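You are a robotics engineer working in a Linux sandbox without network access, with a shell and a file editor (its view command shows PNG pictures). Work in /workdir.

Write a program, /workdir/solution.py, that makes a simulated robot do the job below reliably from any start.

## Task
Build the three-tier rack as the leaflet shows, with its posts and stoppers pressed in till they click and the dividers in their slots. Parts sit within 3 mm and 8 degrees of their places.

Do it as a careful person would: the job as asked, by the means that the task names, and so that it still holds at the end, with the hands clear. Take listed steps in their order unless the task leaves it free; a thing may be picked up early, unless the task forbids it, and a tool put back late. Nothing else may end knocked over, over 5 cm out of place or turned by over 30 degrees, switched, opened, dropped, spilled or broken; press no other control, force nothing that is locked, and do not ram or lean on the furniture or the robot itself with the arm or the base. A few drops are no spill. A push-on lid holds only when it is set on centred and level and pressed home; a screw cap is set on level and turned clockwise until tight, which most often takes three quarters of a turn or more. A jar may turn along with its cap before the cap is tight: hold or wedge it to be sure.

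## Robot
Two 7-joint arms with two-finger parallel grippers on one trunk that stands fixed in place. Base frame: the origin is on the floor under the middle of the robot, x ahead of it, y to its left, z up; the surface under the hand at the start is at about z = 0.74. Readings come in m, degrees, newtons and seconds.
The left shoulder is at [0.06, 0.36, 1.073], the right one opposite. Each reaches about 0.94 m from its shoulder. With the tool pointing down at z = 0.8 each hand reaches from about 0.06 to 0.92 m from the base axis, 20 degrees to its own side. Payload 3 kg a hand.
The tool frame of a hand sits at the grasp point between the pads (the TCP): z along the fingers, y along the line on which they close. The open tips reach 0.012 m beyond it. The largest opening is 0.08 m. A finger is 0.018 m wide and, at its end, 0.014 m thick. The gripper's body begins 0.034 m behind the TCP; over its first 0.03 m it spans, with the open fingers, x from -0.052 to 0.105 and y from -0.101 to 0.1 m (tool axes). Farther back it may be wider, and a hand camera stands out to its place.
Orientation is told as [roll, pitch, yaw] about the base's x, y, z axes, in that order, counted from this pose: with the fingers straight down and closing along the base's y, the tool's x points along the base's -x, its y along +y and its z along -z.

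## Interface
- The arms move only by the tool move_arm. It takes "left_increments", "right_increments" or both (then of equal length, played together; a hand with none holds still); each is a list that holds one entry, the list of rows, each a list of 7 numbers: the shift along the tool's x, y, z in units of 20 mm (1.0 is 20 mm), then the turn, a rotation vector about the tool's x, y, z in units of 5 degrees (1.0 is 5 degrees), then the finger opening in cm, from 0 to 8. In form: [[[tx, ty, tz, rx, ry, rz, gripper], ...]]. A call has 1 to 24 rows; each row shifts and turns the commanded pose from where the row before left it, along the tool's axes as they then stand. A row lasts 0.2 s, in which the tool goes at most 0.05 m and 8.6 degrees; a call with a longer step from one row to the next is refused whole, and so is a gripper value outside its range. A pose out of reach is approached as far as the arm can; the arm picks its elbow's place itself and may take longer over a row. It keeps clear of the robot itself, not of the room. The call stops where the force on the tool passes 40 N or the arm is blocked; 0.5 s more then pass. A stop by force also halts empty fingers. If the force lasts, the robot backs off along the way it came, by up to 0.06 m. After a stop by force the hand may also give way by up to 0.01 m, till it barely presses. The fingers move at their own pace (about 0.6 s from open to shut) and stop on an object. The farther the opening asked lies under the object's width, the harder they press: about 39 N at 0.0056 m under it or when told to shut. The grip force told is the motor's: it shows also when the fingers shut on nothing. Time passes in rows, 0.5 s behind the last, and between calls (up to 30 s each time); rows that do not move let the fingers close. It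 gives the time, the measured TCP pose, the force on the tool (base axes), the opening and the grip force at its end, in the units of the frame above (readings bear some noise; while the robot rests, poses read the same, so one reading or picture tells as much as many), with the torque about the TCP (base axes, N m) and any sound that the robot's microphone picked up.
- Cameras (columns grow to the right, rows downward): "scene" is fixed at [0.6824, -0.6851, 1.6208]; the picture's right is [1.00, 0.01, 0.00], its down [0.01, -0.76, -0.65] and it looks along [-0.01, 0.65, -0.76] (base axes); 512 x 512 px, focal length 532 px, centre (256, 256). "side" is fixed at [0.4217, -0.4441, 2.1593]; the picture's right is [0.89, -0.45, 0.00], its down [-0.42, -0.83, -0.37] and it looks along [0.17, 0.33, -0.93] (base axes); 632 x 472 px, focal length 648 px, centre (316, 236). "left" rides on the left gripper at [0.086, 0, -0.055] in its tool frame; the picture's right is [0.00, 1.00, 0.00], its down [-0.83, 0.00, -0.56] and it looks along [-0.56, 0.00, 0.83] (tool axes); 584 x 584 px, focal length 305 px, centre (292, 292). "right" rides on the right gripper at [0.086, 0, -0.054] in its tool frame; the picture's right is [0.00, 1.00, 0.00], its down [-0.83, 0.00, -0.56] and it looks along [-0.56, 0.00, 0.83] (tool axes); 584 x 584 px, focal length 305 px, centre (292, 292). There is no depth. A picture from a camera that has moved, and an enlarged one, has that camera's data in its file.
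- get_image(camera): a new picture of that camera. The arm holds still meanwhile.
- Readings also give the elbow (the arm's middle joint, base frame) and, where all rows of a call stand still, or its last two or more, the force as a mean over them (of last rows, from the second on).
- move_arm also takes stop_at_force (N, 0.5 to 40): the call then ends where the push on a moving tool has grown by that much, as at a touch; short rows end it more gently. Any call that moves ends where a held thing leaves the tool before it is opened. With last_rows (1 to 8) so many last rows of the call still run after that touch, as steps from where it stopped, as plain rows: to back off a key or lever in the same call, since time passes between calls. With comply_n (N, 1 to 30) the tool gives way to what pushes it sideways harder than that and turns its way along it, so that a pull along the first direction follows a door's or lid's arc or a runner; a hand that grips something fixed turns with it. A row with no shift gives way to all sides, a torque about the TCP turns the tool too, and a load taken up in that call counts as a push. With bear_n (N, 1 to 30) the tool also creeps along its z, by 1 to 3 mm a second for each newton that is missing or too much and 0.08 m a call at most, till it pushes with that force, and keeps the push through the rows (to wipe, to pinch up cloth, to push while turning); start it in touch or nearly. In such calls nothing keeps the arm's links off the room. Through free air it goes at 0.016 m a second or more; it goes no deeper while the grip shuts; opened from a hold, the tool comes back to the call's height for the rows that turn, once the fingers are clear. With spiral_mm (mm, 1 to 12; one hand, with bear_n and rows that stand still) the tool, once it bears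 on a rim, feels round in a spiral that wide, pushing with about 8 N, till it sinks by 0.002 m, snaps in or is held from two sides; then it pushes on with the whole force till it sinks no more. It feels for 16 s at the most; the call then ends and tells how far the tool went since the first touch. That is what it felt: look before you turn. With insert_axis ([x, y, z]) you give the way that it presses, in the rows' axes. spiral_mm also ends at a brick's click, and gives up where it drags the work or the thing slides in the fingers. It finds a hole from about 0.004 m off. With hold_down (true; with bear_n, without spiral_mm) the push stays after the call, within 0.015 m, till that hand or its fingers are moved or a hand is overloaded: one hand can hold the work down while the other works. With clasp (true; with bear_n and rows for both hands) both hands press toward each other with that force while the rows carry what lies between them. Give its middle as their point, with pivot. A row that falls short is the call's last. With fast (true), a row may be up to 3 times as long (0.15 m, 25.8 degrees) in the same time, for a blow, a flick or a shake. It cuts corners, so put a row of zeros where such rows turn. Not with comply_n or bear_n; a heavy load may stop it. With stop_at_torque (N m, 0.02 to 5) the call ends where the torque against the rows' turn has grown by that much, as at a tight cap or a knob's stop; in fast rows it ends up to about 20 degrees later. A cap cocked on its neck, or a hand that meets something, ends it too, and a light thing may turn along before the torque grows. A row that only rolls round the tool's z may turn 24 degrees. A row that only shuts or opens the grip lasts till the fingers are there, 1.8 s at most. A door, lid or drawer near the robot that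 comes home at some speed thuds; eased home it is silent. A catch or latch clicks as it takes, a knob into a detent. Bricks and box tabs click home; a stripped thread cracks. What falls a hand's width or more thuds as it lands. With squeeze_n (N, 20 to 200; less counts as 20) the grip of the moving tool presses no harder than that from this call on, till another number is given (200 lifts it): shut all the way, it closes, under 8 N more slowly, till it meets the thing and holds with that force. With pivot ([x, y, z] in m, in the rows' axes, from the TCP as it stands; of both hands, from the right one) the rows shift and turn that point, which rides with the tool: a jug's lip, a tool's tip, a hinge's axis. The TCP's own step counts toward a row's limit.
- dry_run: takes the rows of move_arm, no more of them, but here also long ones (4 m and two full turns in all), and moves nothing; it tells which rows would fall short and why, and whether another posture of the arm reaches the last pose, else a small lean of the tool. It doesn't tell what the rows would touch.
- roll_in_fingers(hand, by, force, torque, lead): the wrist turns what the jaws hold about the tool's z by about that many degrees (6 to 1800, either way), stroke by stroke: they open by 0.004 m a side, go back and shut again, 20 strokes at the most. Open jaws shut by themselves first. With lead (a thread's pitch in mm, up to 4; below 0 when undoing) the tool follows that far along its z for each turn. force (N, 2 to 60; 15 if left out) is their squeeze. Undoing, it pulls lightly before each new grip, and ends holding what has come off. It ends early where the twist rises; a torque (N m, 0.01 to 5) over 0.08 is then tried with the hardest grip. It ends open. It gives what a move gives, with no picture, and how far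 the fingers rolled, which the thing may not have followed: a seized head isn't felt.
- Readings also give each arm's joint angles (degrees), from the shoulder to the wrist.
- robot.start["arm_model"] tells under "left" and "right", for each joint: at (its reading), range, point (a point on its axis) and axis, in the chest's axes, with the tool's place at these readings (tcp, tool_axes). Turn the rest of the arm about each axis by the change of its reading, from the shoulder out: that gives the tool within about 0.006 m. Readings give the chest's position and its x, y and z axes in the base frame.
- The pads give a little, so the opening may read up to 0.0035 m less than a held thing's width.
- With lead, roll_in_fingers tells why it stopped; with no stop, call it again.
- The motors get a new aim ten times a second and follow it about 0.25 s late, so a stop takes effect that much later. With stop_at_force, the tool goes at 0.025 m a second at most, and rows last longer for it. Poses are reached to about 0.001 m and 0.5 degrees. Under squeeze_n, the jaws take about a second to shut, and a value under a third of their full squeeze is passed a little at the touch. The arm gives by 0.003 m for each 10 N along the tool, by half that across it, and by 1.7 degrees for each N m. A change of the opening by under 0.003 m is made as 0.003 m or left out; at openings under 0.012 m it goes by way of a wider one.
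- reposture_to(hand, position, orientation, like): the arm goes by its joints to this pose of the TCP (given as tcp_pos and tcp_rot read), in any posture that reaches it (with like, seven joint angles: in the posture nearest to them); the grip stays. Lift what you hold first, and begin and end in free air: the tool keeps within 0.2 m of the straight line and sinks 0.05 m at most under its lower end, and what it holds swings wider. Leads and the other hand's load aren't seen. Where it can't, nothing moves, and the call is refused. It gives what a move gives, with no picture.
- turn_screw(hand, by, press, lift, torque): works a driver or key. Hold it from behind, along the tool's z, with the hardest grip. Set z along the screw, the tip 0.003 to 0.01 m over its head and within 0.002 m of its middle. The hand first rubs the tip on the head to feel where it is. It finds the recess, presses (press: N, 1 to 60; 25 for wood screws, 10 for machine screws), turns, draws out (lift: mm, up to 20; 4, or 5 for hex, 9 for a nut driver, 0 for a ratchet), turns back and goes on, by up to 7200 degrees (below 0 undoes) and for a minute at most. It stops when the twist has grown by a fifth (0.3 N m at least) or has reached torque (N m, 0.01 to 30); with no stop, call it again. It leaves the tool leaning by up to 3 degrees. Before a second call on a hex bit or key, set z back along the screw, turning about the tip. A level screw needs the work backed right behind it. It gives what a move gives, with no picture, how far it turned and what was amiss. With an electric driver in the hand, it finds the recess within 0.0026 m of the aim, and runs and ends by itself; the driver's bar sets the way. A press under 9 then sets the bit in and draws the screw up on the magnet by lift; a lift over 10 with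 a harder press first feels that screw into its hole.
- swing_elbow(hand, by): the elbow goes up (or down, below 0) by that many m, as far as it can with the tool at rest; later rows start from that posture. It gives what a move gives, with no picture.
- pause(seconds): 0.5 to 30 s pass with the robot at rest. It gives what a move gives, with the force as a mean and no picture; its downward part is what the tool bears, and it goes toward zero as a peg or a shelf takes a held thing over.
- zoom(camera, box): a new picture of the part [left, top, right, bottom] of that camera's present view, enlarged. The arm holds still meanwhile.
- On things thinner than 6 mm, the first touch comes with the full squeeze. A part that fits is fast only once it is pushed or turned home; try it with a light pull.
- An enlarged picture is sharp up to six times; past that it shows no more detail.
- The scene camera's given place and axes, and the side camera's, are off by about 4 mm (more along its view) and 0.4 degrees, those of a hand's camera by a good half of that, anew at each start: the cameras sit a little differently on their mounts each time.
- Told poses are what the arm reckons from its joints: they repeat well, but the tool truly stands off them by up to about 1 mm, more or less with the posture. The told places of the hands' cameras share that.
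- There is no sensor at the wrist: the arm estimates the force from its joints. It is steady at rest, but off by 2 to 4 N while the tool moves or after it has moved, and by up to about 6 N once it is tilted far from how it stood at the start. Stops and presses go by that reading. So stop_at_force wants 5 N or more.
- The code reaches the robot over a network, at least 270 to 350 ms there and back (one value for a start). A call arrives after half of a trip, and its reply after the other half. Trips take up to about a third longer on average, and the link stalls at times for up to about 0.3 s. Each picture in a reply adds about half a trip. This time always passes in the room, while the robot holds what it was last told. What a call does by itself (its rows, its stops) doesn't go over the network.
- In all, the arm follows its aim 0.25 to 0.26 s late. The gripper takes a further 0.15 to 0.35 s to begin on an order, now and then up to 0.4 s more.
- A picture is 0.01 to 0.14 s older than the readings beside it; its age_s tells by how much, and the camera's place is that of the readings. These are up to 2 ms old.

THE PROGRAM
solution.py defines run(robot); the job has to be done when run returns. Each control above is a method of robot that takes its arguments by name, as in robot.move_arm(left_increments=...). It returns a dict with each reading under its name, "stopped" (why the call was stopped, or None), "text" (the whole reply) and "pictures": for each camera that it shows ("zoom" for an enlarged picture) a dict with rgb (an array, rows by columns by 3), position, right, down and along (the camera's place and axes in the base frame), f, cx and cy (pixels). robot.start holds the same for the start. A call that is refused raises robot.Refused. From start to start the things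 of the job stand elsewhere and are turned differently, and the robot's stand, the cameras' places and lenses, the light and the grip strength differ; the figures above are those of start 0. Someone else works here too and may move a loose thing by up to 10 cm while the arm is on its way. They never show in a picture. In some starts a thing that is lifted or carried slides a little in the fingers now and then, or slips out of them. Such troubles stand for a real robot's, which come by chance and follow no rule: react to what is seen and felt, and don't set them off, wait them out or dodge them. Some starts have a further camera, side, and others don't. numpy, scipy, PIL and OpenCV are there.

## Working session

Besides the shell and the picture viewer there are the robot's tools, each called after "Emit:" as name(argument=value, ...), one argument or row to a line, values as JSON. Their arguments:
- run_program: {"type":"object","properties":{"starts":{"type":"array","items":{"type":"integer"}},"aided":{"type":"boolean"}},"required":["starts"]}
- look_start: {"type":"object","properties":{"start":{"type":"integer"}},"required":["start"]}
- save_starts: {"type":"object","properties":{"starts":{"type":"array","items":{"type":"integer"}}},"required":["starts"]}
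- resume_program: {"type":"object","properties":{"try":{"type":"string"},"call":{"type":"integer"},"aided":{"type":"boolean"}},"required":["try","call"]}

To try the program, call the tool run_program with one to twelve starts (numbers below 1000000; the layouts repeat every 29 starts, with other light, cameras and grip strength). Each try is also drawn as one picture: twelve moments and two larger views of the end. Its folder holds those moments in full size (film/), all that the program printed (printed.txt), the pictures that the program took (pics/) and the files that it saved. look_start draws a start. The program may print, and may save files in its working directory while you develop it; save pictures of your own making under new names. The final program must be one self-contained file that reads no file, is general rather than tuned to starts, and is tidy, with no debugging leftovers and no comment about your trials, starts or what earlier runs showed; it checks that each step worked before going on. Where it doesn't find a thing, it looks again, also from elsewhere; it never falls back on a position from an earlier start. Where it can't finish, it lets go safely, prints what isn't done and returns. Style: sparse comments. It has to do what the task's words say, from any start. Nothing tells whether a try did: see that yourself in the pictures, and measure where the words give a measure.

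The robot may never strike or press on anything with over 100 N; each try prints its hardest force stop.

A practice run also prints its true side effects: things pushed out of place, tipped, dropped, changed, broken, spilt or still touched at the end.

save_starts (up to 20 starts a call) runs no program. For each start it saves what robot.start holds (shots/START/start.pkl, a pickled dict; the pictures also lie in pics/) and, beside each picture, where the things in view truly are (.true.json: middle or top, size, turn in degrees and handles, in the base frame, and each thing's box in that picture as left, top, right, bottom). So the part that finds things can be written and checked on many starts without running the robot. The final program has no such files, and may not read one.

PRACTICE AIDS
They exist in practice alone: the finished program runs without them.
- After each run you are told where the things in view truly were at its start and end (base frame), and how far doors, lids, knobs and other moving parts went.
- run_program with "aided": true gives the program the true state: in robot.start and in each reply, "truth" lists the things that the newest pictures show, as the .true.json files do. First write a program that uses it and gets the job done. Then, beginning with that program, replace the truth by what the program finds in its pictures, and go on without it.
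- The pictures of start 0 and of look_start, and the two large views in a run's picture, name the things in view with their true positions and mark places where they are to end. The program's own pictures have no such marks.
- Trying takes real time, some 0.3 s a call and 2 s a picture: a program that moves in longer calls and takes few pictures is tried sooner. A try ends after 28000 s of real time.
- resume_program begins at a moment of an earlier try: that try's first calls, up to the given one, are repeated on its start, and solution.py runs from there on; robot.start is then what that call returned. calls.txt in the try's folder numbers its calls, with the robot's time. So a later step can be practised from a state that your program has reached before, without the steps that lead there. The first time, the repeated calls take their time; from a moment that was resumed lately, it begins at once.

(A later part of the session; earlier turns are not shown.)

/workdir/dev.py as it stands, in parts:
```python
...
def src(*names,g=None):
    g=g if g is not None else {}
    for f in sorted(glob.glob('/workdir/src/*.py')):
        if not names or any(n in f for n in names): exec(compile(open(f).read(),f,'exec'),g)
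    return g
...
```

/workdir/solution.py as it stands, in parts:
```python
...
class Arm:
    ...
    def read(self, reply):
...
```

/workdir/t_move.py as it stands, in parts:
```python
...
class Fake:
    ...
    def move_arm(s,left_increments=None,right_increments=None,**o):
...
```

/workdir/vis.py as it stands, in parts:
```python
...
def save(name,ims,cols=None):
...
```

```bash
cd /workdir && python3 -c "
from PIL import Image
ims=[Image.open(f'runs/028_start134/{n}.jpg') for n in ('v041_at_stopper','v042_at_stopper','v043_at_stopper')]+[Image.open('runs/028_start132/v001_at_stopper.jpg'),Image.open('runs/028_start140/v001_at_divider.jpg'),Image.open('runs/028_start140/v004_at_divider.jpg')]
W=Image.new('RGB',(584*3,584*2))
for k,i in enumerate(ims): W.paste(i.resize((584,584)),(584*(k%3),584*(k//3)))
W.save('/tmp/a.jpg',quality=88)"; grep -n -A22 'v042_at_stopper' runs/028_start134/log.txt | cut -c1-200
```

```text
506:   picture v042_at_stopper
507-   grip (0.5836 -0.1341 0.7597 -20.2 0.0 -12.0) 0.039 cost 7.24
508-      t752 r (0.5832 -0.1352 0.8022 -20.1 -0.3 0.1) err [-0.3, -0.7, 0.9] [-0.0, -0.2, 0.1] F [-0.2, -2.0, -0.8] w 0.0388 q [24, 29, -1, 122, 1, 29, 43]   
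509-      t753 r (0.5830 -0.1341 0.8022 -20.2 0.0 -12.2) err [-0.6, -0.0, 0.5] [-0.0, 0.0, -0.2] F [1.1, -0.2, -0.3] w 0.0388 q [37, 29, -12, 128, -10, 16, 56]   
510-      t754 r (0.5830 -0.1341 0.7929 -20.2 -0.1 -12.1) err [-0.6, -0.0, 0.2] [-0.1, -0.1, -0.1] F [-0.2, -0.7, 1.2] w 0.0388 q [36, 30, -12, 127, -10, 15, 56]   
511-      t756 r (0.5837 -0.1337 0.7604 -20.2 -0.1 -12.1) err [0.1, 0.4, 0.7] [-0.1, -0.1, -0.1] F [0.0, -1.2, 0.6] w 0.0388 q [36, 35, -12, 126, -10, 12, 57] {'stop_at_force': 10}  
512-      t758 r (0.5837 -0.1337 0.7604 -20.2 0.0 -12.1) err [0.1, 0.2, 0.5] [-0.0, 0.0, -0.1] F [-0.1, -1.1, 0.5] w 0.0 q [36, 35, -12, 126, -10, 12, 57]   heard: thud
513-TROUBLE the fingers missed the white stopper 
514-      t759 r (0.5837 -0.1337 0.7604 -20.2 -0.1 -12.1) err [0.1, 0.2, 0.3] [-0.0, -0.1, -0.0] F [-0.1, -1.2, 0.6] w 0.036 q [36, 35, -12, 126, -10, 12, 57]   heard: thud
515-      t761 r (0.5832 -0.1341 0.7981 -20.2 0.0 -12.2) err [-0.5, -0.3, 0.6] [-0.0, 0.0, -0.1] F [0.1, -2.9, 0.9] w 0.036 q [37, 30, -12, 128, -10, 15, 56]   
516-STEP stopper teal [ 0.8208 -0.1796  0.985 ]
517-relay stopper 336 [2.6, 2.7, 2.9, 2.9, 2.9, 2.9, 3.0, 3.0] 5.8
518-pick white stopper at [ 0.582  -0.1382  0.7518] left cost 5.75 (0.5775 -0.1327 0.7557 -185.2 0.0 12.0)
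519-      t769 r (0.6012 -0.5710 1.1082 0.1 0.1 -0.1) err [1.2, -1.0, -1.8] [0.1, 0.1, -0.1] F [0.4, -0.6, 1.0] w 0.036 q [-2, 4, -20, 108, 2, 68, -23]   
520-      t771 r (0.6017 -0.5713 1.1083 0.1 0.1 -0.1) err [0.5, -0.3, 0.1] [0.0, 0.0, 0.0] F [-0.7, -1.1, -0.7] w 0.036 q [-14, 4, -8, 108, 1, 68, -22] elbow  
521-      t777 l (0.5790 -0.0683 0.9663 -168.5 -0.3 7.1) err [-0.6, 0.1, 0.1] [-0.3, -0.3, 0.2] F [-0.7, 0.2, 0.6] w 0.08 q [19, 28, 25, 100, -22, 53, -115]   
522-      t778 l (0.5773 -0.1326 0.9657 -185.0 0.0 11.8) err [-0.2, 0.1, -0.5] [0.2, 0.0, -0.2] F [-1.0, 0.4, 1.7] w 0.08 q [23, 33, 26, 93, -28, 51, -124]   
523-      t780 l (0.5775 -0.1325 0.9660 -185.1 0.0 12.0) err [0.1, 0.2, -0.0] [0.0, 0.0, 0.1] F [-1.7, -0.8, 0.7] w 0.08 q [40, 30, 5, 94, -14, 47, -132] elbow  
524-      t782 l (0.5771 -0.1328 0.8006 -185.1 0.0 12.0) err [-0.4, -0.1, -0.1] [0.1, 0.0, -0.0] F [-0.8, -0.2, 0.9] w 0.08 q [41, 46, 4, 93, -19, 32, -126]   
525-   confirm white stopper 0.25 moved [-22.5, -0.9, -0.6] lean 71 turn 98.8
526-   picture v043_at_stopper
527-search [ 0.582  -0.1382] {'tray': 0, 'post': 0, 'divider': 0, 'stopper': 1}
528-      t788 l (0.5946 0.3802 1.0268 -50.0 -0.1 -0.1) err [0.7, 0.3, 0.5] [0.1, -0.1, -0.2] F [0.1, -0.9, 0.0] w 0.08 q [16, 1, -19, 125, 0, 55, -52]   
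```

View /tmp/a.jpg

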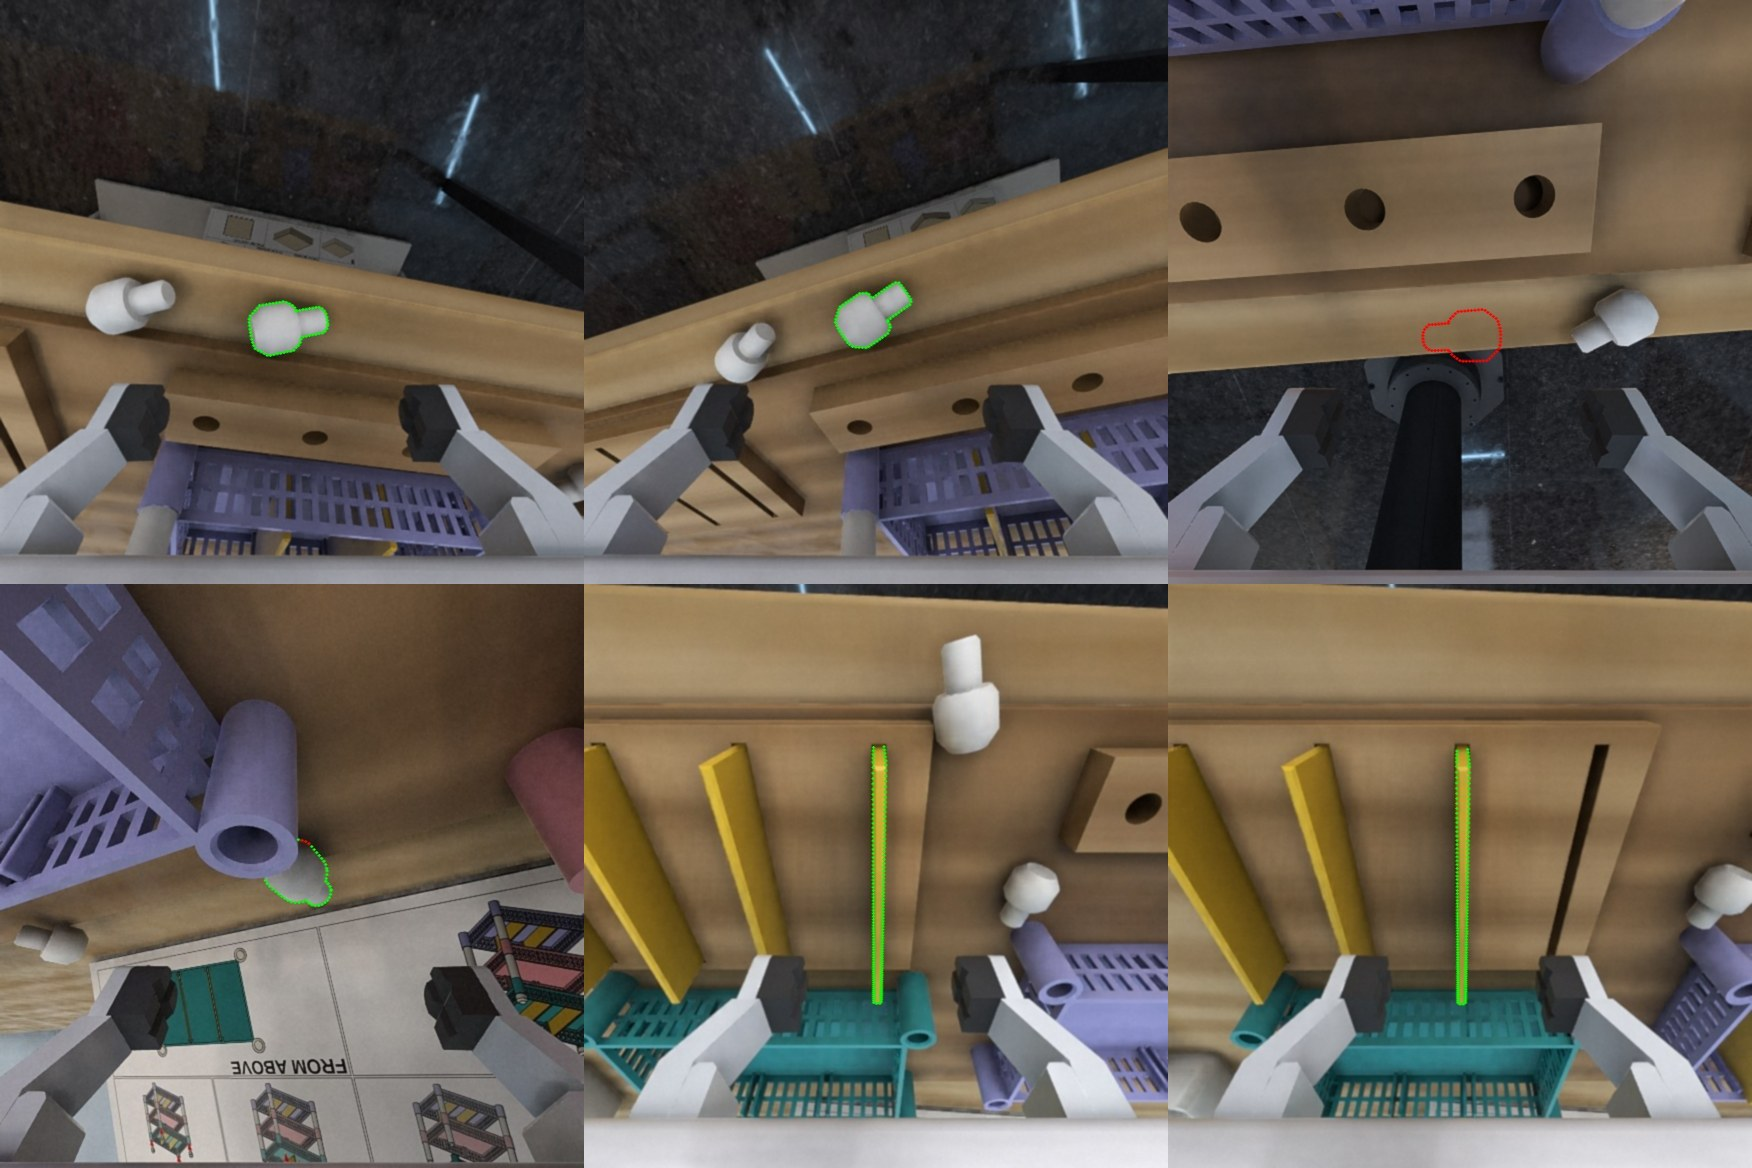

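```bash
cd /workdir && cat src/40_arm.py; sed -n 1,45p runs/028_start140/log.txt | cut -c1-190 | tail -26; sed -n 20,45p runs/028_start140/calls.txt | tr '\n' ';'
```

```text
BALLS = MM * np.array([(0, -35, -5, 32), (0, 35, -5, 32), (0, -70, -70, 48), (0, 0, -70, 55), (0, 70, -70, 48),
                       (85, 0, -72, 38), (0, 0, -140, 80), (0, 0, -210, 70)])
FOREARM = np.array([(along / 5, 0) for along in range(6)] + [(0, 0.08), (0.25, 0.065)])
Posture = namedtuple('Posture', 'stretch roll bend twist wrist hinge elbow')


class Trouble(Exception):
    """A step went wrong and may be tried again."""


def frames(stances):
    """A stance is x, y, z, yaw, roll and pitch, which tips the hand about its closing axis."""
    stances = np.atleast_2d(stances)
    (cy, cr, cp), (sy, sr, sp), zero = np.cos(stances[:, 3:].T * DEG), np.sin(stances[:, 3:].T * DEG), 0 * stances[:, 0]
    return np.array([[sy * sr * sp - cy * cp, -sy * cr, -cy * sp - sy * sr * cp, stances[:, 0]],
                     [-sy * cp - cy * sr * sp, cy * cr, cy * sr * cp - sy * sp, stances[:, 1]],
                     [cr * sp, sr, -cr * cp, stances[:, 2]], [zero, zero, zero, zero + 1]]).transpose(2, 0, 1)


def stance_of(tool, yaw):
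    angles = Rotation.from_matrix(tool[..., :3, :3] @ DOWN).as_euler('ZXY', degrees=True)
    angles[..., 0] = yaw + wrap(angles[..., 0] - yaw)
    return np.concatenate([tool[..., :3, 3], angles], -1)


def raised(stance, height):
    return stance + np.array([0, 0, height, 0, 0, 0])


def paced(path, step, turn=7.5):
    """Even steps along a path of stances."""
    path = np.asarray(path)
    moves = np.diff(path, axis=0)
    spans = np.maximum(np.linalg.norm(moves[:, :3], axis=1) / step, np.abs(moves[:, 3:]).sum(1) / turn)
    clock = np.concatenate([[0], np.cumsum(spans + 1e-9)])
    ticks = np.linspace(0, clock[-1], int(np.ceil(clock[-1])) + 1)
    return np.column_stack([np.interp(ticks, clock, values) for values in path.T])


def rows_along(path, opening):
    tools = frames(path)
    steps = np.linalg.inv(tools[:-1]) @ tools[1:]
    turns = Rotation.from_matrix(steps[:, :3, :3]).as_rotvec(degrees=True)
    return np.column_stack([steps[:, :3, 3] / 0.02, turns / 5, np.full(len(steps), opening * 100)]).tolist()


class Arm:
    def __init__(self, robot, side):
        start = robot.start
        self.robot, self.side, self.sign = robot, side, 1 if side == 'left' else -1
        self.chest = pose(start['chest position'], np.transpose(start['chest axes']))
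        self.model = {key: np.array(value) for key, value in start['arm_model'][side].items()}
        self.shoulder = apply(self.chest, self.model['point'][0])
        self.other = self.held = self.hold = self.origin = self.dropped = None
        self.read(start)
        self.stance = stance_of(self.tool, self.sign * self.joints[6] + heading(self.tool[:3, 3] - self.shoulder))
        self.opening, self.clearance = 0.08, 0.02
        self.parked = np.array([0.6, 0.57 * self.sign, 1.11, 0, 0, 0])
        self.clicked = False
        self.eye = Eye()
        self.lens = start['pictures'][side]
        self.mount = inverse(self.tool) @ camera_pose(self.lens)

    def read(self, reply):
        turn = Rotation.from_euler('xyz', reply[f'{self.side}_tcp_rot'], degrees=True).as_matrix() @ DOWN
        self.tool = pose(reply[f'{self.side}_tcp_pos'], turn)
        self.joints = np.array(reply[f'{self.side}_joint angles'])
        self.force = np.array(reply[f'{self.side}_force'])
        self.width = reply[f'{self.side}_grip_width']
        self.time = reply['t']  #D
        if self.held:
            self.held.pose = self.tool @ self.hold

    def follow(self, path, **options):
        """Plays a path that begins at the present stance. Gives the reason if it was stopped."""
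        rows = rows_along(path, self.opening)
        spoil(self, rows, options); path = np.vstack([path] + [path[-1:]] * 9)  #D
        for first in range(0, len(rows), 24):
            try:
                reply = self.robot.move_arm(**{f'{self.side}_increments': [rows[first:first + 24]]}, **options)
            except self.robot.Refused as refusal:
                raise Trouble(f'a move was refused: {refusal}') from None
            self.read(reply)
            self.other.read(reply)
            self.clicked |= any(word in reply['text'] for word in ('snap', 'click'))
            aim = path[min(first + 24, len(rows))]
            # The joints move in small steps, so only a part of a small error is taken up.
            share = 1 if reply['stopped'] or self.miss(aim) > 2.5 * MM else 0.35
            self.stance = aim + share * (stance_of(self.tool, aim[3]) - aim)
            note_reply(self, reply, aim, options)  #D
            self.check_grip('left the tool' in (reply['stopped'] or ''))
            self.other.check_grip()
            if reply['stopped']:
                return reply['stopped']
        return None

    def check_grip(self, gone=False):
        if self.held and (gone and not self.clicked or self.width < 1.2 * MM):
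            self.dropped, self.held = self.held, None
            raise Trouble(f'the {self.dropped} slipped out')

    def line(self, goal, step=0.02, **options):
        return self.follow(paced([self.stance, goal], step), **options)

    def go(self, path):
        stopped = self.follow(path)
        if stopped:
            raise Trouble(f'the {self.side} arm was stopped: {stopped}')

    def miss(self, goal):
        error = stance_of(self.tool, goal[3]) - goal
        return np.linalg.norm(error[:3]) + 0.06 * DEG * np.linalg.norm(error[3:])

    def settle(self, goal):
        for _ in range(3):
            self.go(paced([self.stance, goal], 0.012))
            if self.miss(goal) < 1.7 * MM:
                return
        if self.miss(goal) > 4 * MM:
            raise Trouble(f'the {self.side} arm falls short')

    def lower(self, depth, force, step):
        return self.line(raised(self.stance, -depth), step, stop_at_force=force)

    def lift(self, height, step=0.01):
        self.go(paced([self.stance, raised(self.stance, height)], step))

    def press(self):
        """Pushes down harder and harder till something clicks."""
        for force in (16, 24, 32):
            if not self.clicked:
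                self.lower(0.004 + force * 0.6 * MM, force, 0.0012)

    def ease(self):
        """Takes the push off what the hand has set down."""
        for _ in range(3):
            if self.force[2] > 6:
                self.line(raised(self.stance, (self.force[2] - 3) * 0.35 * MM))

    def grip(self, opening):
        self.opening = opening
        self.follow(np.array([self.stance, self.stance]))

    def take(self, thing, clearance):
        """Notes how a thing is held, and the opening that lets it go."""
        self.held, self.hold, self.clearance, self.clicked = thing, inverse(self.tool) @ thing.pose, clearance, False

    def release(self, opening):
        self.held = None
        self.grip(opening)

    def linkage(self, joints):
        """The tool's pose in the chest's axes at these joint angles, and how it moves with each of them."""
        frame, axes = np.eye(4), []
        for angle, point, axis in zip(joints - self.model['at'], self.model['point'], self.model['axis']):
            axes.append((apply(frame, point), frame[:3, :3] @ axis))
            turn = spin(unit(axis) * angle * DEG)
            frame = frame @ pose(point - turn @ point, turn)
        tool = frame @ pose(self.model['tcp'], self.model['tool_axes'].T)
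        return tool, np.array([[*np.cross(axis, tool[:3, 3] - point), *(0.15 * axis)] for point, axis in axes]).T

    def offset(self, joints, goal):
        """How far a pose in the chest's axes is from the tool's at these joint angles, and the joints' effects."""
        tool, rates = self.linkage(joints)
        turn = Rotation.from_matrix(goal[:3, :3] @ tool[:3, :3].T).as_rotvec()
        return np.concatenate([goal[:3, 3] - tool[:3, 3], 0.15 * turn]), rates

    def solved(self, joints, goal, free=1):
        """The joint angles that reach a pose by the least motion, as the arm itself would."""
        for _ in range(3):
            error, rates = self.offset(joints, goal)
            rates = rates * free
            step = np.linalg.solve(rates.T @ rates + 1e-5 * np.eye(7), rates.T @ error) / DEG
            joints = joints + np.clip(step, -10, 10)
        return joints

    def reposture(self, stance, like):
        orientation = Rotation.from_matrix(frames(stance)[0, :3, :3] @ DOWN).as_euler('xyz', degrees=True)
        try:
            reply = self.robot.reposture_to(hand=self.side, position=stance[:3].tolist(),
                                            orientation=orientation.tolist(), like=list(map(float, like)))
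        except self.robot.Refused:
            note('      refused', st(stance), np.rint(like))  #D
            return False
        self.read(reply)
        self.stance = stance if self.miss(stance) < 5 * MM else self.unwound(stance_of(self.tool, 0.0))
        note_reply(self, reply, stance, 'elbow')  #D
        self.check_grip()
        return True

    def raise_elbow(self, slack):
        """Brings the elbow back on top, where the plans expect it. The tool may stray by the slack meanwhile."""
        if abs(self.joints[2]) < 14:
            return
        kept, joints, postures = self.linkage(self.joints)[0], self.joints, []
        free, (low, high) = np.arange(7) != 2, self.model['range'].T

        def stray(angles):
            return np.linalg.norm(self.offset(angles, kept)[0])

        for twist in np.linspace(joints[2], 0, int(abs(joints[2]) / 3) + 1)[1:]:
            joints = self.solved(np.where(free, joints, twist), kept, free)
            if stray(joints) < 2 * MM and (joints > low + 6).all() and (joints < high - 6).all():
                postures.append(joints)
        while postures and abs(self.joints[2] - postures[-1][2]) > 8:
            near = [k for k, like in enumerate(postures) if stray((self.joints + like) / 2) < slack]
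            if not near or not self.reposture(self.stance, postures[near[-1]]):
                return
            postures = postures[near[-1] + 1:]

    def glide(self, path):
        """Follows a path through free air, with a halt wherever the elbow would drift too far."""
        first, joints = 0, self.joints
        for k, tool in enumerate(inverse(self.chest) @ frames(path)):
            joints = self.solved(joints, tool)
            if abs(joints[2]) > 45 and first + 2 < k < len(path) - 2:
                self.go(np.vstack([self.stance, path[first + 1:k + 1]]))
                self.raise_elbow(0.012)
                first, joints = k, self.joints
        self.go(np.vstack([self.stance, path[first + 1:]]))

    def untangle(self):
        """Goes by the joints to the parking place if the arm has wound itself into another posture."""
        if abs(self.joints[2]) > 70 or abs(self.joints[4]) > 130 or self.joints[5] < -10:
            note('   UNTANGLE', self.joints)  #D
            self.follow(paced([self.stance, raised(self.stance, max(1.2 - self.stance[2], 0.01))], 0.02))
            for height in (0.1, 0.2, 0.3):
                if self.reposture(raised(self.parked, height), (-20, 5, 0, 100, 0, 75, -20)):
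                    return

    def shot(self, about=None, size=None):
        """A picture from the hand camera, enlarged to show this size about a point if one is given."""
        if about is None:
            picture = self.robot.get_image(camera=self.side)['pictures'][self.side]
        else:
            x, y, depth = apply(inverse(self.tool @ self.mount), about)
            f, centre = self.lens['f'], np.array([self.lens['cx'], self.lens['cy']])
            half = int(np.clip(size / 2 * f / max(depth, 0.05), 50, centre.min() - 1))
            middle = np.clip(centre + f * np.array([x, y]) / max(depth, 0.05), half, 2 * centre - half).astype(int)
            box = [*(middle - half).tolist(), *(middle + half).tolist()]
            picture = self.robot.zoom(camera=self.side, box=box)['pictures']['zoom']
        return Shot(picture, self.eye, [(self.tool, fingers(self.width) + PALM),
                                        (self.other.tool, fingers(self.other.width) + PALM + WRIST)])

    def posture(self, stances):
        """The arm's postures with the elbow on top."""
        stances = np.atleast_2d(stances)
        tools = frames(stances)
        pointing = tools[:, :3, 2]
        flange = tools[:, :3, 3] - 0.207 * pointing
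        offset = square(flange - self.shoulder, pointing)
        stretch = np.linalg.norm(flange - 0.088 * offset - self.shoulder, axis=1)
        roll, bend = 0, 180
        for _ in range(5):
            wrist = flange - 0.088 * offset
            span = np.linalg.norm(wrist - self.shoulder, axis=1, keepdims=True)
            line = (wrist - self.shoulder) / span
            up = square(UP, line)
            along = np.minimum((span ** 2 + 0.3266 ** 2 - 0.3928 ** 2) / (2 * span), 0.3266)
            elbow = self.shoulder + along * line + np.sqrt(np.maximum(0.3266 ** 2 - along ** 2, 0)) * up
            forearm = unit(wrist - elbow)
            forearm = 0.978 * forearm - 0.21 * square(up, forearm)
            offset = square(forearm, pointing)
            hinge = np.cross(offset, pointing)
            roll = np.maximum(roll, between(hinge, np.cross(up, line)))
            bend = np.minimum(bend, between(forearm, pointing))
        twist = np.arctan2(-(offset * tools[:, :3, 1]).sum(1), -(offset * tools[:, :3, 0]).sum(1)) / DEG
        wound = stances[:, 3] - heading(stances[:, :3] - self.shoulder)
        return Posture(stretch, roll, bend, self.sign * (wound + wrap(twist - wound)), wrist, hinge, elbow)

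    def unwound(self, stances):
        """The same poses with the yaw counted within the wrist's range."""
        middle = heading(stances[..., :3] - self.shoulder) - 45 * self.sign
        return np.concatenate([stances[..., :3], (middle + wrap(stances[..., 3] - middle))[..., None],
                               stances[..., 4:]], -1)

    def strain(self, stances, rise=0.0):
        """How awkward each stance is, infinite where it is out of reach."""
        stances = np.atleast_2d(stances)
        stretch, roll, bend, twist, *_ = self.posture(stances)
        cramp = np.maximum(0.44 - stretch, 0) / 0.05
        stretch = np.maximum(stretch, self.posture(raised(stances, rise)).stretch - 0.004)
        cost = ((np.maximum(stretch - 0.64, 0) / 0.06) ** 2 + 2 * ramp(stretch, 0.7, 0.717) + cramp ** 2
                + 1.5 * (np.maximum(25 - bend, 0) / 18) ** 2 + (np.maximum(roll - 75, 0) / 40) ** 2
                + 0.5 * (stances[:, 5] / 45) ** 2 + 0.5 * ((twist + 30) / 160) ** 2)
        possible = (stretch < 0.717) & (bend > 11) & (roll < 115) & (np.abs(twist + 45) < 155)
        return np.where(possible & (np.abs(stances[:, 5]) < 100), cost, np.inf)

    def aimed(self, point, yaw, pitch, distance, gaze=34):
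        """The stance that shows a point at this angle from the fingers' direction."""
        stance = np.array([0, 0, 0, yaw, 0, pitch], float)
        stance[:3] = point - apply(frames(stance)[0], self.mount[:3, 3] + distance * spin([0, -gaze * DEG, 0]) @ UP)
        return stance

    def bulk(self, stances):
        """Balls that cover the arm and what it holds."""
        balls = BALLS
        if self.held:
            cloud = apply(self.hold, CLOUDS[self.held.kind])
            balls = np.vstack([balls, np.pad(cloud[::len(cloud) // 30], ((0, 0), (0, 1)), constant_values=0.02)])
        hand = np.vstack([apply(tool, balls[:, :3]) for tool in frames(stances)])
        forearm = self.forearm(stances).reshape(-1, 3)
        radii = np.tile(balls[:, 3], len(hand) // len(balls))
        return np.vstack([hand, forearm]), np.concatenate([radii, np.full(len(forearm), 0.075)])

    def gap(self, stances):
        """How far these stances keep from the other arm."""
        (mine, my_radii), (its, its_radii) = self.bulk(stances), self.other.bulk(self.other.stance)
        return (np.linalg.norm(mine[:, None] - its, axis=2) - my_radii[:, None] - its_radii).min()

    def hides(self, points, cameras):
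        """Which of these cameras the hand's body keeps from seeing all of the points."""
        back, hidden = inverse(self.tool), np.zeros(len(cameras), bool)
        for point, solid in itertools.product(apply(back, points), PALM + WRIST):
            hidden |= np.isfinite(solid.entry(point, unit(apply(back, cameras) - point)))
        return hidden

    def forearm(self, stances):
        """Points along the forearm and on the plate at its inner side."""
        wrist, hinge, elbow = (value[:, None] for value in self.posture(stances)[4:])
        return wrist + FOREARM[:, :1] * (elbow - wrist) - self.sign * FOREARM[:, 1:] * hinge
site 0.28 [] 0.28 [ 0.7326 -0.0474]
STEP divider lavender [ 0.7334 -0.0784  0.7534]
pick yellow divider at [ 0.6199 -0.2405  0.7693] right cost 0.10 (0.6199 -0.2405 0.7813 1.6 0.0 -0.0)
      t48 r (0.6252 -0.2163 0.8488 21.9 0.3 1.4) err [0.3, -0.5, -0.0] [0.0, 0.3, -0.2] F [1.4, 0.5, 1.9] w 0.0499 q [20, 26, -6, 119, 5, 37, -11]   
      t50 r (0.6198 -0.2409 0.8262 1.6 0.1 -0.2) err [-0.1, -0.4, -0.1] [0.0, 0.1, -0.2] F [1.0, 1.3, 0.4] w 0.0499 q [22, 27, -10, 122, 8, 31, 5]   
   confirm yellow divider 0.94 moved [-1.2, -0.5, 0.1] lean 0 turn 0.0
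   picture v001_at_divider
   grip (0.6187 -0.2410 0.7814 1.6 0.0 -0.0) 0.020 cost 0.14
      t52 r (0.6198 -0.2407 0.8234 1.7 0.1 -0.2) err [-0.1, -0.1, 0.1] [0.1, 0.1, -0.1] F [0.8, 0.9, 1.4] w 0.02 q [22, 27, -9, 122, 8, 31, 5]   
      t53 r (0.6190 -0.2413 0.8232 1.7 0.1 -0.2) err [0.3, -0.3, -0.2] [0.1, 0.1, -0.2] F [0.9, 1.0, 0.8] w 0.02 q [22, 27, -9, 122, 8, 31, 4]   
      t54 r (0.6192 -0.2410 0.8148 1.7 0.1 -0.2) err [0.5, -0.0, 0.4] [0.1, 0.1, -0.2] F [1.1, 0.7, 1.3] w 0.02 q [22, 28, -9, 122, 9, 30, 4]   
      t56 r (0.6190 -0.2412 0.7813 1.7 -0.2 0.2) err [0.3, -0.2, -0.1] [0.1, -0.2, 0.2] F [1.2, 0.6, 1.9] w 0.02 q [21, 33, -8, 121, 9, 27, 4] {'stop_at_force': 10}  
      t58 r (0.6189 -0.2412 0.7814 1.7 -0.2 0.2) err [0.1, -0.2, 0.0] [0.1, -0.1, 0.1] F [1.3, 0.7, 2.3] w 0.004 q [21, 33, -8, 121, 9, 27, 4]   
      t60 r (0.6181 -0.2410 0.8112 1.7 -0.2 0.2) err [-0.7, 0.1, -0.2] [0.0, -0.1, 0.1] F [1.5, 0.6, -0.6] w 0.004 q [22, 29, -9, 122, 8, 30, 5]   heard: thud
   aim (0.7336 -0.0783 0.7854 1.6 -0.0 -0.0) 0.1
      t62 r (0.7341 -0.0785 0.8417 1.6 0.0 0.0) err [0.5, -0.2, 0.3] [0.0, 0.0, 0.0] F [0.2, 0.8, -0.1] w 0.004 q [29, 48, -8, 80, 8, 52, 17]   
   watch 164 cost 2.24 (0.7319 0.1192 0.9239 -90.0 0.0 -36.0)
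      t68 l (0.7320 0.1194 0.9247 -90.0 0.1 -35.7) err [0.1, 0.2, 0.8] [-0.0, 0.1, 0.3] F [-0.4, 0.3, 1.5] w 0.0801 q [0, 37, 16, 94, 35, 48, -101]   
      t69 l (0.7320 0.1197 0.9237 -90.1 0.1 -35.9) err [0.0, 0.4, -0.5] [-0.1, 0.1, -0.0] F [-0.7, 0.8, 1.8] w 0.0801 q [12, 36, 1, 93, 45, 52, -106] elbow  
   inspect [('yellow divider', 227, 0.97), ('lavender tray', 669, 0.98)] held [-1.6, -0.0, -0.1, 0.0, 0.1, 0.1] tier [0.1, 0.3, -0.0, -0.0, -0.0, 0.1] drift [0.2, 0.6, 0.2, 0.0, 0.0, -0.0] [
   picture v002_insp_divider
      t72 r (0.7325 -0.0780 0.8267 1.6 0.0 0.0) err [0.7, 0.3, 0.5] [-0.2, 0.0, 0.1] F [0.3, 1.9, 1.0] w 0.004 q [29, 50, -8, 80, 8, 50, 17]   
      t76 r (0.7322 -0.0784 0.7855 1.6 0.0 0.1) err [0.4, -0.1, 5.3] [-0.2, 0.0, 0.2] F [1.7, -0.2, 2.7] w 0.004 q [28, 54, -7, 79, 8, 48, 17] {'stop_at_force': 7} stopped in row 19 (right h
   down to 0.2 mm, aside [0.3, -0.1]
      t78 r (0.7321 -0.0784 0.7854 1.6 0.0 0.1) err [-0.1, 0.0, -0.1] [0.0, 0.0, 0.0] F [1.7, -0.1, 2.1] w 0.02 q [28, 54, -7, 79, 8, 48, 17]   
      t80 r (0.7321 -0.0784 0.8300 1.6 0.0 0.1) err [-0.1, 0.0, -0.5] [0.0, 0.0, 0.0] F [1.5, 1.1, -0.4] w 0.02 q [28, 49, -8, 81, 7, 51, 17]   
20 35.6 s get_image;21 48.1 s move_arm;22 49.8 s move_arm;23 50.2 s get_image;24 51.8 s move_arm;25 53.1 s move_arm;26 54.1 s move_arm;27 56.4 s move_arm;28 57.9 s move_arm;29 59.6 s move_arm;30 62.5 s move_arm;31 67.5 s move_arm;32 69.1 s reposture_to;33 69.4 s get_image;34 70.0 s zoom;35 71.5 s move_arm;36 76.4 s move_arm;37 77.9 s move_arm;38 79.6 s move_arm;39 80.0 s get_image;40 80.5 s zoom;41 83.5 s move_arm;42 83.8 s get_image;43 85.3 s move_arm;44 86.7 s move_arm;45 87.9 s move_arm;
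```

```bash
cd /workdir && cat > probe6.py <<'E'
from PIL import Image
import numpy as np
def run(robot):
    ims=[]
    def pic(n):
        r=robot.get_image(camera='right'); ims.append(Image.fromarray(r['pictures']['right']['rgb'][:300,250:550])); print(len(ims),n,r['t'])
    def mv(side,rows,**k):
        r=robot.move_arm(**{side+'_increments':[rows]},**k); print('   ',r['t'],r[side+'_force'],r[side+'_grip_width'],'thud' in r['text'])
    pic('start')
    mv('right',[[0,0,0,0,0,0,2.0]]*20); pic('rest')
    mv('left',[[0,0,0,0,0,0,0]]*20); pic('left shut on nothing')
    mv('right',[[0,0,0,0,0,0,0.9]]*15); pic('nearly shut')
    mv('right',[[0,0,0,0,0,0,0]]*1,squeeze_n=20); pic('soft grip')
    pic('x');pic('x')
    mv('right',[[0,0,0,0,0,0,0]]*20); pic('wait')
    mv('right',[[0,0,-0.4,0,0,0,0]]*1); pic('lift a bit')
    mv('right',[[0,0,-0.4,0,0,0,0]]*3); pic('lift')
    W=Image.new('RGB',(1500,600))
    for k,i in enumerate(ims): W.paste(i,(300*(k%5),300*(k//5)))
    W.save('seq.jpg')
E
cp probe6.py solution.py; python3 - <<'E'
from dev import *
import pickle
G=src(); globals().update(G)
print(open('t_move.py').read())
E
```

```text
# kinematic rehearsal: min-norm arm, no vision
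import sys
_a=sys.argv[1:]; sys.argv[1:]=[]
exec(open('/workdir/t_plan.py').read().split("if __name__")[0].replace("def make(n):","def make(n,J=J,Rb=Rb):"))
G['note_picture']=lambda *a:None
class Fake:
    class Refused(Exception): pass
    def __init__(s,n):
        s.start=pickle.load(open(f'/workdir/shots/{n}/start.pkl','rb')); s.k={d:Arm(s,d) for d in('left','right')}
        s.q={d:a.joints.copy() for d,a in s.k.items()}; s.w={d:.08 for d in s.k}; s.t=0; s.calls=s.reps=0; s.size=.018; s.worst=np.zeros(5); s.job=None; s.close=(1,)
    def tool(s,d): return s.k[d].chest@s.k[d].linkage(s.q[d])[0]
    def reply(s,text=''):
        r={'t':s.t,'text':text,'stopped':None}
        for d in s.k:
            T=s.tool(d); r.update({d+'_tcp_pos':T[:3,3],d+'_tcp_rot':Rotation.from_matrix(T[:3,:3]@DOWN).as_euler('xyz',degrees=True),d+'_joint angles':s.q[d],d+'_force':[0,0,0],d+'_grip_width':s.w[d]})
        return r
    def links(s,d):
        a=s.k[d]; frame,P=a.chest,[]
        for angle,point,axis in zip(s.q[d]-a.model['at'],a.model['point'],a.model['axis']):
            P.append(apply(frame,point)); turn=spin(unit(axis)*angle*DEG); frame=frame@pose(point-turn@point,turn)
        return np.array(P)
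    def move_arm(s,left_increments=None,right_increments=None,**o):
        d='left' if left_increments else 'right'; rows=(left_increments or right_increments)[0]; a=s.k[d]; T=s.tool(d); lo,hi=a.model['range'].T
        assert len(rows)<=24
        top=cv2.dilate(s.job.bench.heights([t for t in s.job.bench.things if t is not s.job.left.held and t is not s.job.right.held]),disc(.002)) if len(rows)>3 else None
        if top is not None: I=np.argwhere(top[::2,::2]>.8)*2; O=np.column_stack([FLOOR[I[:,0],I[:,1]],top[I[:,0],I[:,1]]])
        for r in rows:
            assert np.linalg.norm(r[:3])*.02<=.0501 and np.linalg.norm(r[3:6])*5<=8.6,r
            T=T@pose(np.array(r[:3])*.02,spin(np.array(r[3:6])*5*DEG)); g=inverse(a.chest)@T
            q=a.solved(s.q[d],g)
            if (q<lo).any() or (q>hi).any(): q=np.clip(a.solved(np.clip(q,lo,hi),g,(q>lo)&(q<hi)),lo,hi)
            s.q[d]=q; s.worst=np.maximum(s.worst,[abs(q[2]),abs(q[4]),-q[5]+100,q[3],abs(q[6]+45)])
            if abs(q[2])>58 or abs(q[4])>115 or q[5]<4 or abs(q[6]+45)>162: G['note']('ODD',d,st(stance_of(T,0.)),np.rint(q))
            if top is not None and len(O):
                P=s.links(d); pts=P[4]+np.linspace(0,1,8)[:,None]*(P[3]-P[4])
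                D=np.linalg.norm(np.concatenate([pts[:,None,:2]-O[:,:2],np.maximum(pts[:,None,2:]-O[:,2:],0)],-1),axis=2)
                s.close=min(s.close,(round(D.min(),3),round(s.t),d,int(D.min(1).argmin())))
        s.w[d]=max(rows[-1][6]/100,s.size if rows[-1][6]==0 else 0); s.t+=.2*len(rows)+.9; s.calls+=1
        return s.reply('click' if o.get('stop_at_force')==16 else '')
    def reposture_to(s,hand,position,orientation,like):
        a=s.k[hand]; g=inverse(a.chest)@pose(position,Rotation.from_euler('xyz',orientation,degrees=True).as_matrix()@DOWN); q=np.array(like)
        for _ in range(8): q=a.solved(q,g)
        s.q[hand]=q; s.t+=1.7; s.reps+=1; return s.reply()
Arm.shot=lambda *a:None
class K(Job):
    def pick(s,p): s.left.robot.size={'divider':.004,'tray':.003,'post':.018,'stopper':.022}[p.thing.kind]; return Job.pick(s,p)
    def confirm(s,*a): pass
    def survey(s): pass
    def inspect(s,*a): pass
    def seated(s,*a): return True
    def search(s,*a): pass
    def watch(s,*a):
        w=Job.watch(s,*a); s.out+=[] if w else ['nowatch']; return w
for n in map(int,_a):
    j=make(n,K,Fake); j.bench.bare=j.bench.bare.astype(np.uint8); G["DROPS"]={}; G["dump"]=lambda *a:None; r=j.left.robot; r.job=j; t0=time.time(); G['_LOG']['file']=open(f'/tmp/move{n}.txt','w')
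    try:
        for t in j.bench.loose('stopper')[:2]+j.bench.loose('post')[:1]: j.look_round(*t.middle[:2])
        j.build(); j.withdraw()
    except GiveUp as e: j.out.append('FAIL')
    r.worst[2]=100-r.worst[2]
    print(n,f'{time.time()-t0:.0f}s sim {r.t:.0f} calls {r.calls} rep {r.reps} q3,q5,q6,q4,q7',np.rint(r.worst),'close',r.close,*j.out,flush=True)
```

Emit:
resume_program(
  try="028_start140",
  call=27,
)

```text
start 140: the program crashed; ended at 57 s after 1 calls; force stops 0; side effects: none; picture: runs/029_start140/film.png
truly, at the start (base frame, m): lavender rack tray middle [0.732, -0.048, 0.769], turned -88.0 degrees; pink rack tray middle [0.795, 0.267, 0.769], turned 177.0 degrees; teal rack tray middle [0.785, -0.311, 0.769], turned -88.0 degrees; yellow divider middle [0.62, -0.241, 0.769], turned -88.0 degrees; yellow divider middle [0.621, -0.293, 0.769], turned -88.0 degrees; yellow divider middle [0.623, -0.345, 0.769], turned -88.0 degrees; yellow divider middle [0.624, -0.397, 0.769], turned -88.0 degrees; white rack post middle [0.567, 0.303, 0.796], turned -178.0 degrees; white rack post middle [0.569, 0.251, 0.796], turned -178.0 degrees; white rack post middle [0.57, 0.199, 0.796], turned -178.0 degrees; white rack post middle [0.572, 0.147, 0.796], turned -178.0 degrees; white rack post middle [0.622, 0.304, 0.796], turned -178.0 degrees; white rack post middle [0.624, 0.252, 0.796], turned -178.0 degrees; white rack post middle [0.625, 0.2, 0.796], turned -178.0 degrees; white rack post middle [0.627, 0.148, 0.796], turned -178.0 degrees; white corner stopper middle [0.544, -0.214, 0.76], turned -172.0 degrees
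truly, at the end (base frame, m): lavender rack tray middle [0.732, -0.048, 0.769], turned -88.0 degrees; pink rack tray middle [0.795, 0.267, 0.769], turned 177.0 degrees; teal rack tray middle [0.785, -0.311, 0.769], turned -88.0 degrees; yellow divider middle [0.62, -0.241, 0.769], turned -88.0 degrees; yellow divider middle [0.621, -0.293, 0.769], turned -88.0 degrees; yellow divider middle [0.623, -0.345, 0.769], turned -88.0 degrees; yellow divider middle [0.624, -0.397, 0.769], turned -88.0 degrees; white rack post middle [0.567, 0.303, 0.796], turned -178.0 degrees; white rack post middle [0.569, 0.251, 0.796], turned -178.0 degrees; white rack post middle [0.57, 0.199, 0.796], turned -178.0 degrees; white rack post middle [0.572, 0.147, 0.796], turned -178.0 degrees; white rack post middle [0.622, 0.304, 0.796], turned -178.0 degrees; white rack post middle [0.624, 0.252, 0.796], turned -178.0 degrees; white rack post middle [0.625, 0.2, 0.796], turned -178.0 degrees; white rack post middle [0.627, 0.148, 0.796], turned -178.0 degrees; white corner stopper middle [0.544, -0.214, 0.76], turned -172.0 degrees
Traceback (most recent call last):
  File "solution.py", line 9, in run
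    pic('start')
    ~~~^^^^^^^^^
  File "solution.py", line 6, in pic
    r=robot.get_image(camera='right'); ims.append(Image.fromarray(r['pictures']['right']['rgb'][:300,250:550])); print(len(ims),n,r['t'])
                                                                                                                                  ~^^^^^
KeyError: 't'
```

```bash
cd /workdir && sed -i "s/print(len(ims),n,r\['t'\])/print(len(ims),n)/" probe6.py && cp probe6.py solution.py; cat t_plan.py | head -40
```

```text
# planning only: teleports things
import sys,time,pickle,os
from dev import *
os.makedirs(f'/tmp/w{os.getpid()}',exist_ok=True); os.chdir(f'/tmp/w{os.getpid()}')
G=src(); G['dump']=lambda *a:None; globals().update(G)
class Rb:
    def __init__(s,n): s.start=pickle.load(open(f'/workdir/shots/{n}/start.pkl','rb'))
B=pickle.load(open('/workdir/benches.pkl','rb'))
class J(Job):
    def pick(s,p):
        a=p.arm; a.stance=p.pick; a.tool=frames(p.pick)[0]; s.p=p
        t=p.thing
        if t.kind in RADIUS and (t.upright or abs(wrap(p.pick[3]-heading(t.pose[:3,2]),180))<50): t.pose=squared(t,p.pick[3])
        a.origin=t.pose; a.take(t,p.opening); a.width=0.004; return a
    def lay(s,a,goals): s.put(a,goals,None)
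    def place(s,a,goals,tier): s.put(a,goals,tier)
    def put(s,a,goals,tier):
        p=s.p; stn,goal=s.aim(a,goals); a.held=None
        if p.thing.kind=='stopper' or not tier or p.cost>(3 if p.thing.kind=='post' else 2.5): s.out.append(f"{p.thing.kind[0]}{'' if tier else '*'}{p.arm.side[0].upper()}{p.cost:.1f}({p.pick[5]:.0f},{stn[5]:.0f})")
        else: s.out.append('.')
        s.bench.move(p.thing,goal); p.thing.tray=tier
    def survey(s): pass
    def travel(s,*a): pass
    def search(s,*a): pass
    def recover(s,*a): raise GiveUp('trouble')
def make(n):
    seed,n=n,n%29
    j=J(Rb(n)); b=j.bench; j.out=[]
    if n in B:
        th,kit,leaf,b.bare=B[n]; b.things=[Thing(*t) for t in th]; b.find_kit()
    else:
        b.things=true_things(G,n); b.find_kit(); leaf=b.kit.pose@flat(.345,0,-.009)
        loc=(FLOOR-b.kit.pose[:2,3])@b.kit.pose[:2,:2]; b.bare=(loc[...,0]>-.08)&(abs(loc[...,1])<.42)
        for t in truth(n):
            if 'stopper' in t['name'] and t['tilt']>45: b.things.append(lying('stopper',np.array(t['centre']),t['yaw']))
        for h in STOPPER_HOLES[:b.missing('stopper')]: b.things.append(Thing('stopper','white',b.kit.pose@flat(*h,HOLDER-PEG-BOARD)))
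    if seed>=29:
        r=np.random.default_rng(seed); pool=[inverse(k)@t[2] for th,k,_,_ in B.values() for t in th if t[0]=='stopper']
        b.things=[t for t in b.things if t.kind!='stopper']
        b.leaflet=Thing('tray','white',leaf); b.leaflet.solids=[LEAFLET]
```

Emit:
resume_program(
  try="028_start140",
  call=27,
)

```text
start 140: the program ran to its end; ended at 87 s after 17 calls; force stops 0; side effects: rack stopper0 on the floor; rack divider0 is still touched; picture: runs/030_start140/film.png
truly, at the start (base frame, m): lavender rack tray middle [0.732, -0.048, 0.769], turned -88.0 degrees; pink rack tray middle [0.795, 0.267, 0.769], turned 177.0 degrees; teal rack tray middle [0.785, -0.311, 0.769], turned -88.0 degrees; yellow divider middle [0.62, -0.241, 0.769], turned -88.0 degrees; yellow divider middle [0.621, -0.293, 0.769], turned -88.0 degrees; yellow divider middle [0.623, -0.345, 0.769], turned -88.0 degrees; yellow divider middle [0.624, -0.397, 0.769], turned -88.0 degrees; white rack post middle [0.567, 0.303, 0.796], turned -178.0 degrees; white rack post middle [0.569, 0.251, 0.796], turned -178.0 degrees; white rack post middle [0.57, 0.199, 0.796], turned -178.0 degrees; white rack post middle [0.572, 0.147, 0.796], turned -178.0 degrees; white rack post middle [0.622, 0.304, 0.796], turned -178.0 degrees; white rack post middle [0.624, 0.252, 0.796], turned -178.0 degrees; white rack post middle [0.625, 0.2, 0.796], turned -178.0 degrees; white rack post middle [0.627, 0.148, 0.796], turned -178.0 degrees; white corner stopper middle [0.544, -0.214, 0.76], turned -172.0 degrees
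truly, at the end (base frame, m): lavender rack tray middle [0.732, -0.048, 0.769], turned -88.0 degrees; pink rack tray middle [0.795, 0.267, 0.769], turned 177.0 degrees; teal rack tray middle [0.785, -0.311, 0.769], turned -88.0 degrees; yellow divider middle [0.619, -0.241, 0.801], turned -88.0 degrees; yellow divider middle [0.621, -0.293, 0.769], turned -88.0 degrees; yellow divider middle [0.623, -0.345, 0.769], turned -88.0 degrees; yellow divider middle [0.624, -0.397, 0.769], turned -88.0 degrees; white rack post middle [0.567, 0.303, 0.796], turned -178.0 degrees; white rack post middle [0.569, 0.251, 0.796], turned -178.0 degrees; white rack post middle [0.57, 0.199, 0.796], turned -178.0 degrees; white rack post middle [0.572, 0.147, 0.796], turned -178.0 degrees; white rack post middle [0.622, 0.304, 0.796], turned -178.0 degrees; white rack post middle [0.624, 0.252, 0.796], turned -178.0 degrees; white rack post middle [0.625, 0.2, 0.796], turned -178.0 degrees; white rack post middle [0.627, 0.148, 0.796], turned -178.0 degrees; white corner stopper middle [0.726, -0.087, 0.011], turned 83.0 degrees
1 start
    61.9 [1.4, 0.6, 1.9] 0.02 False
2 rest
    68.1 [0.2, -1.4, 1.4] 0.0 False
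3 left shut on nothing
    72.9 [1.3, 0.6, 1.9] 0.0099 False
4 nearly shut
    75.5 [1.3, 0.6, 1.9] 0.004 False
5 soft grip
6 x
7 x
    82.2 [1.3, 0.7, 2.0] 0.004 False
8 wait
    83.9 [0.5, 0.7, -1.4] 0.004 False
9 lift a bit
    85.8 [2.1, 1.3, -0.6] 0.004 False
10 lift
```

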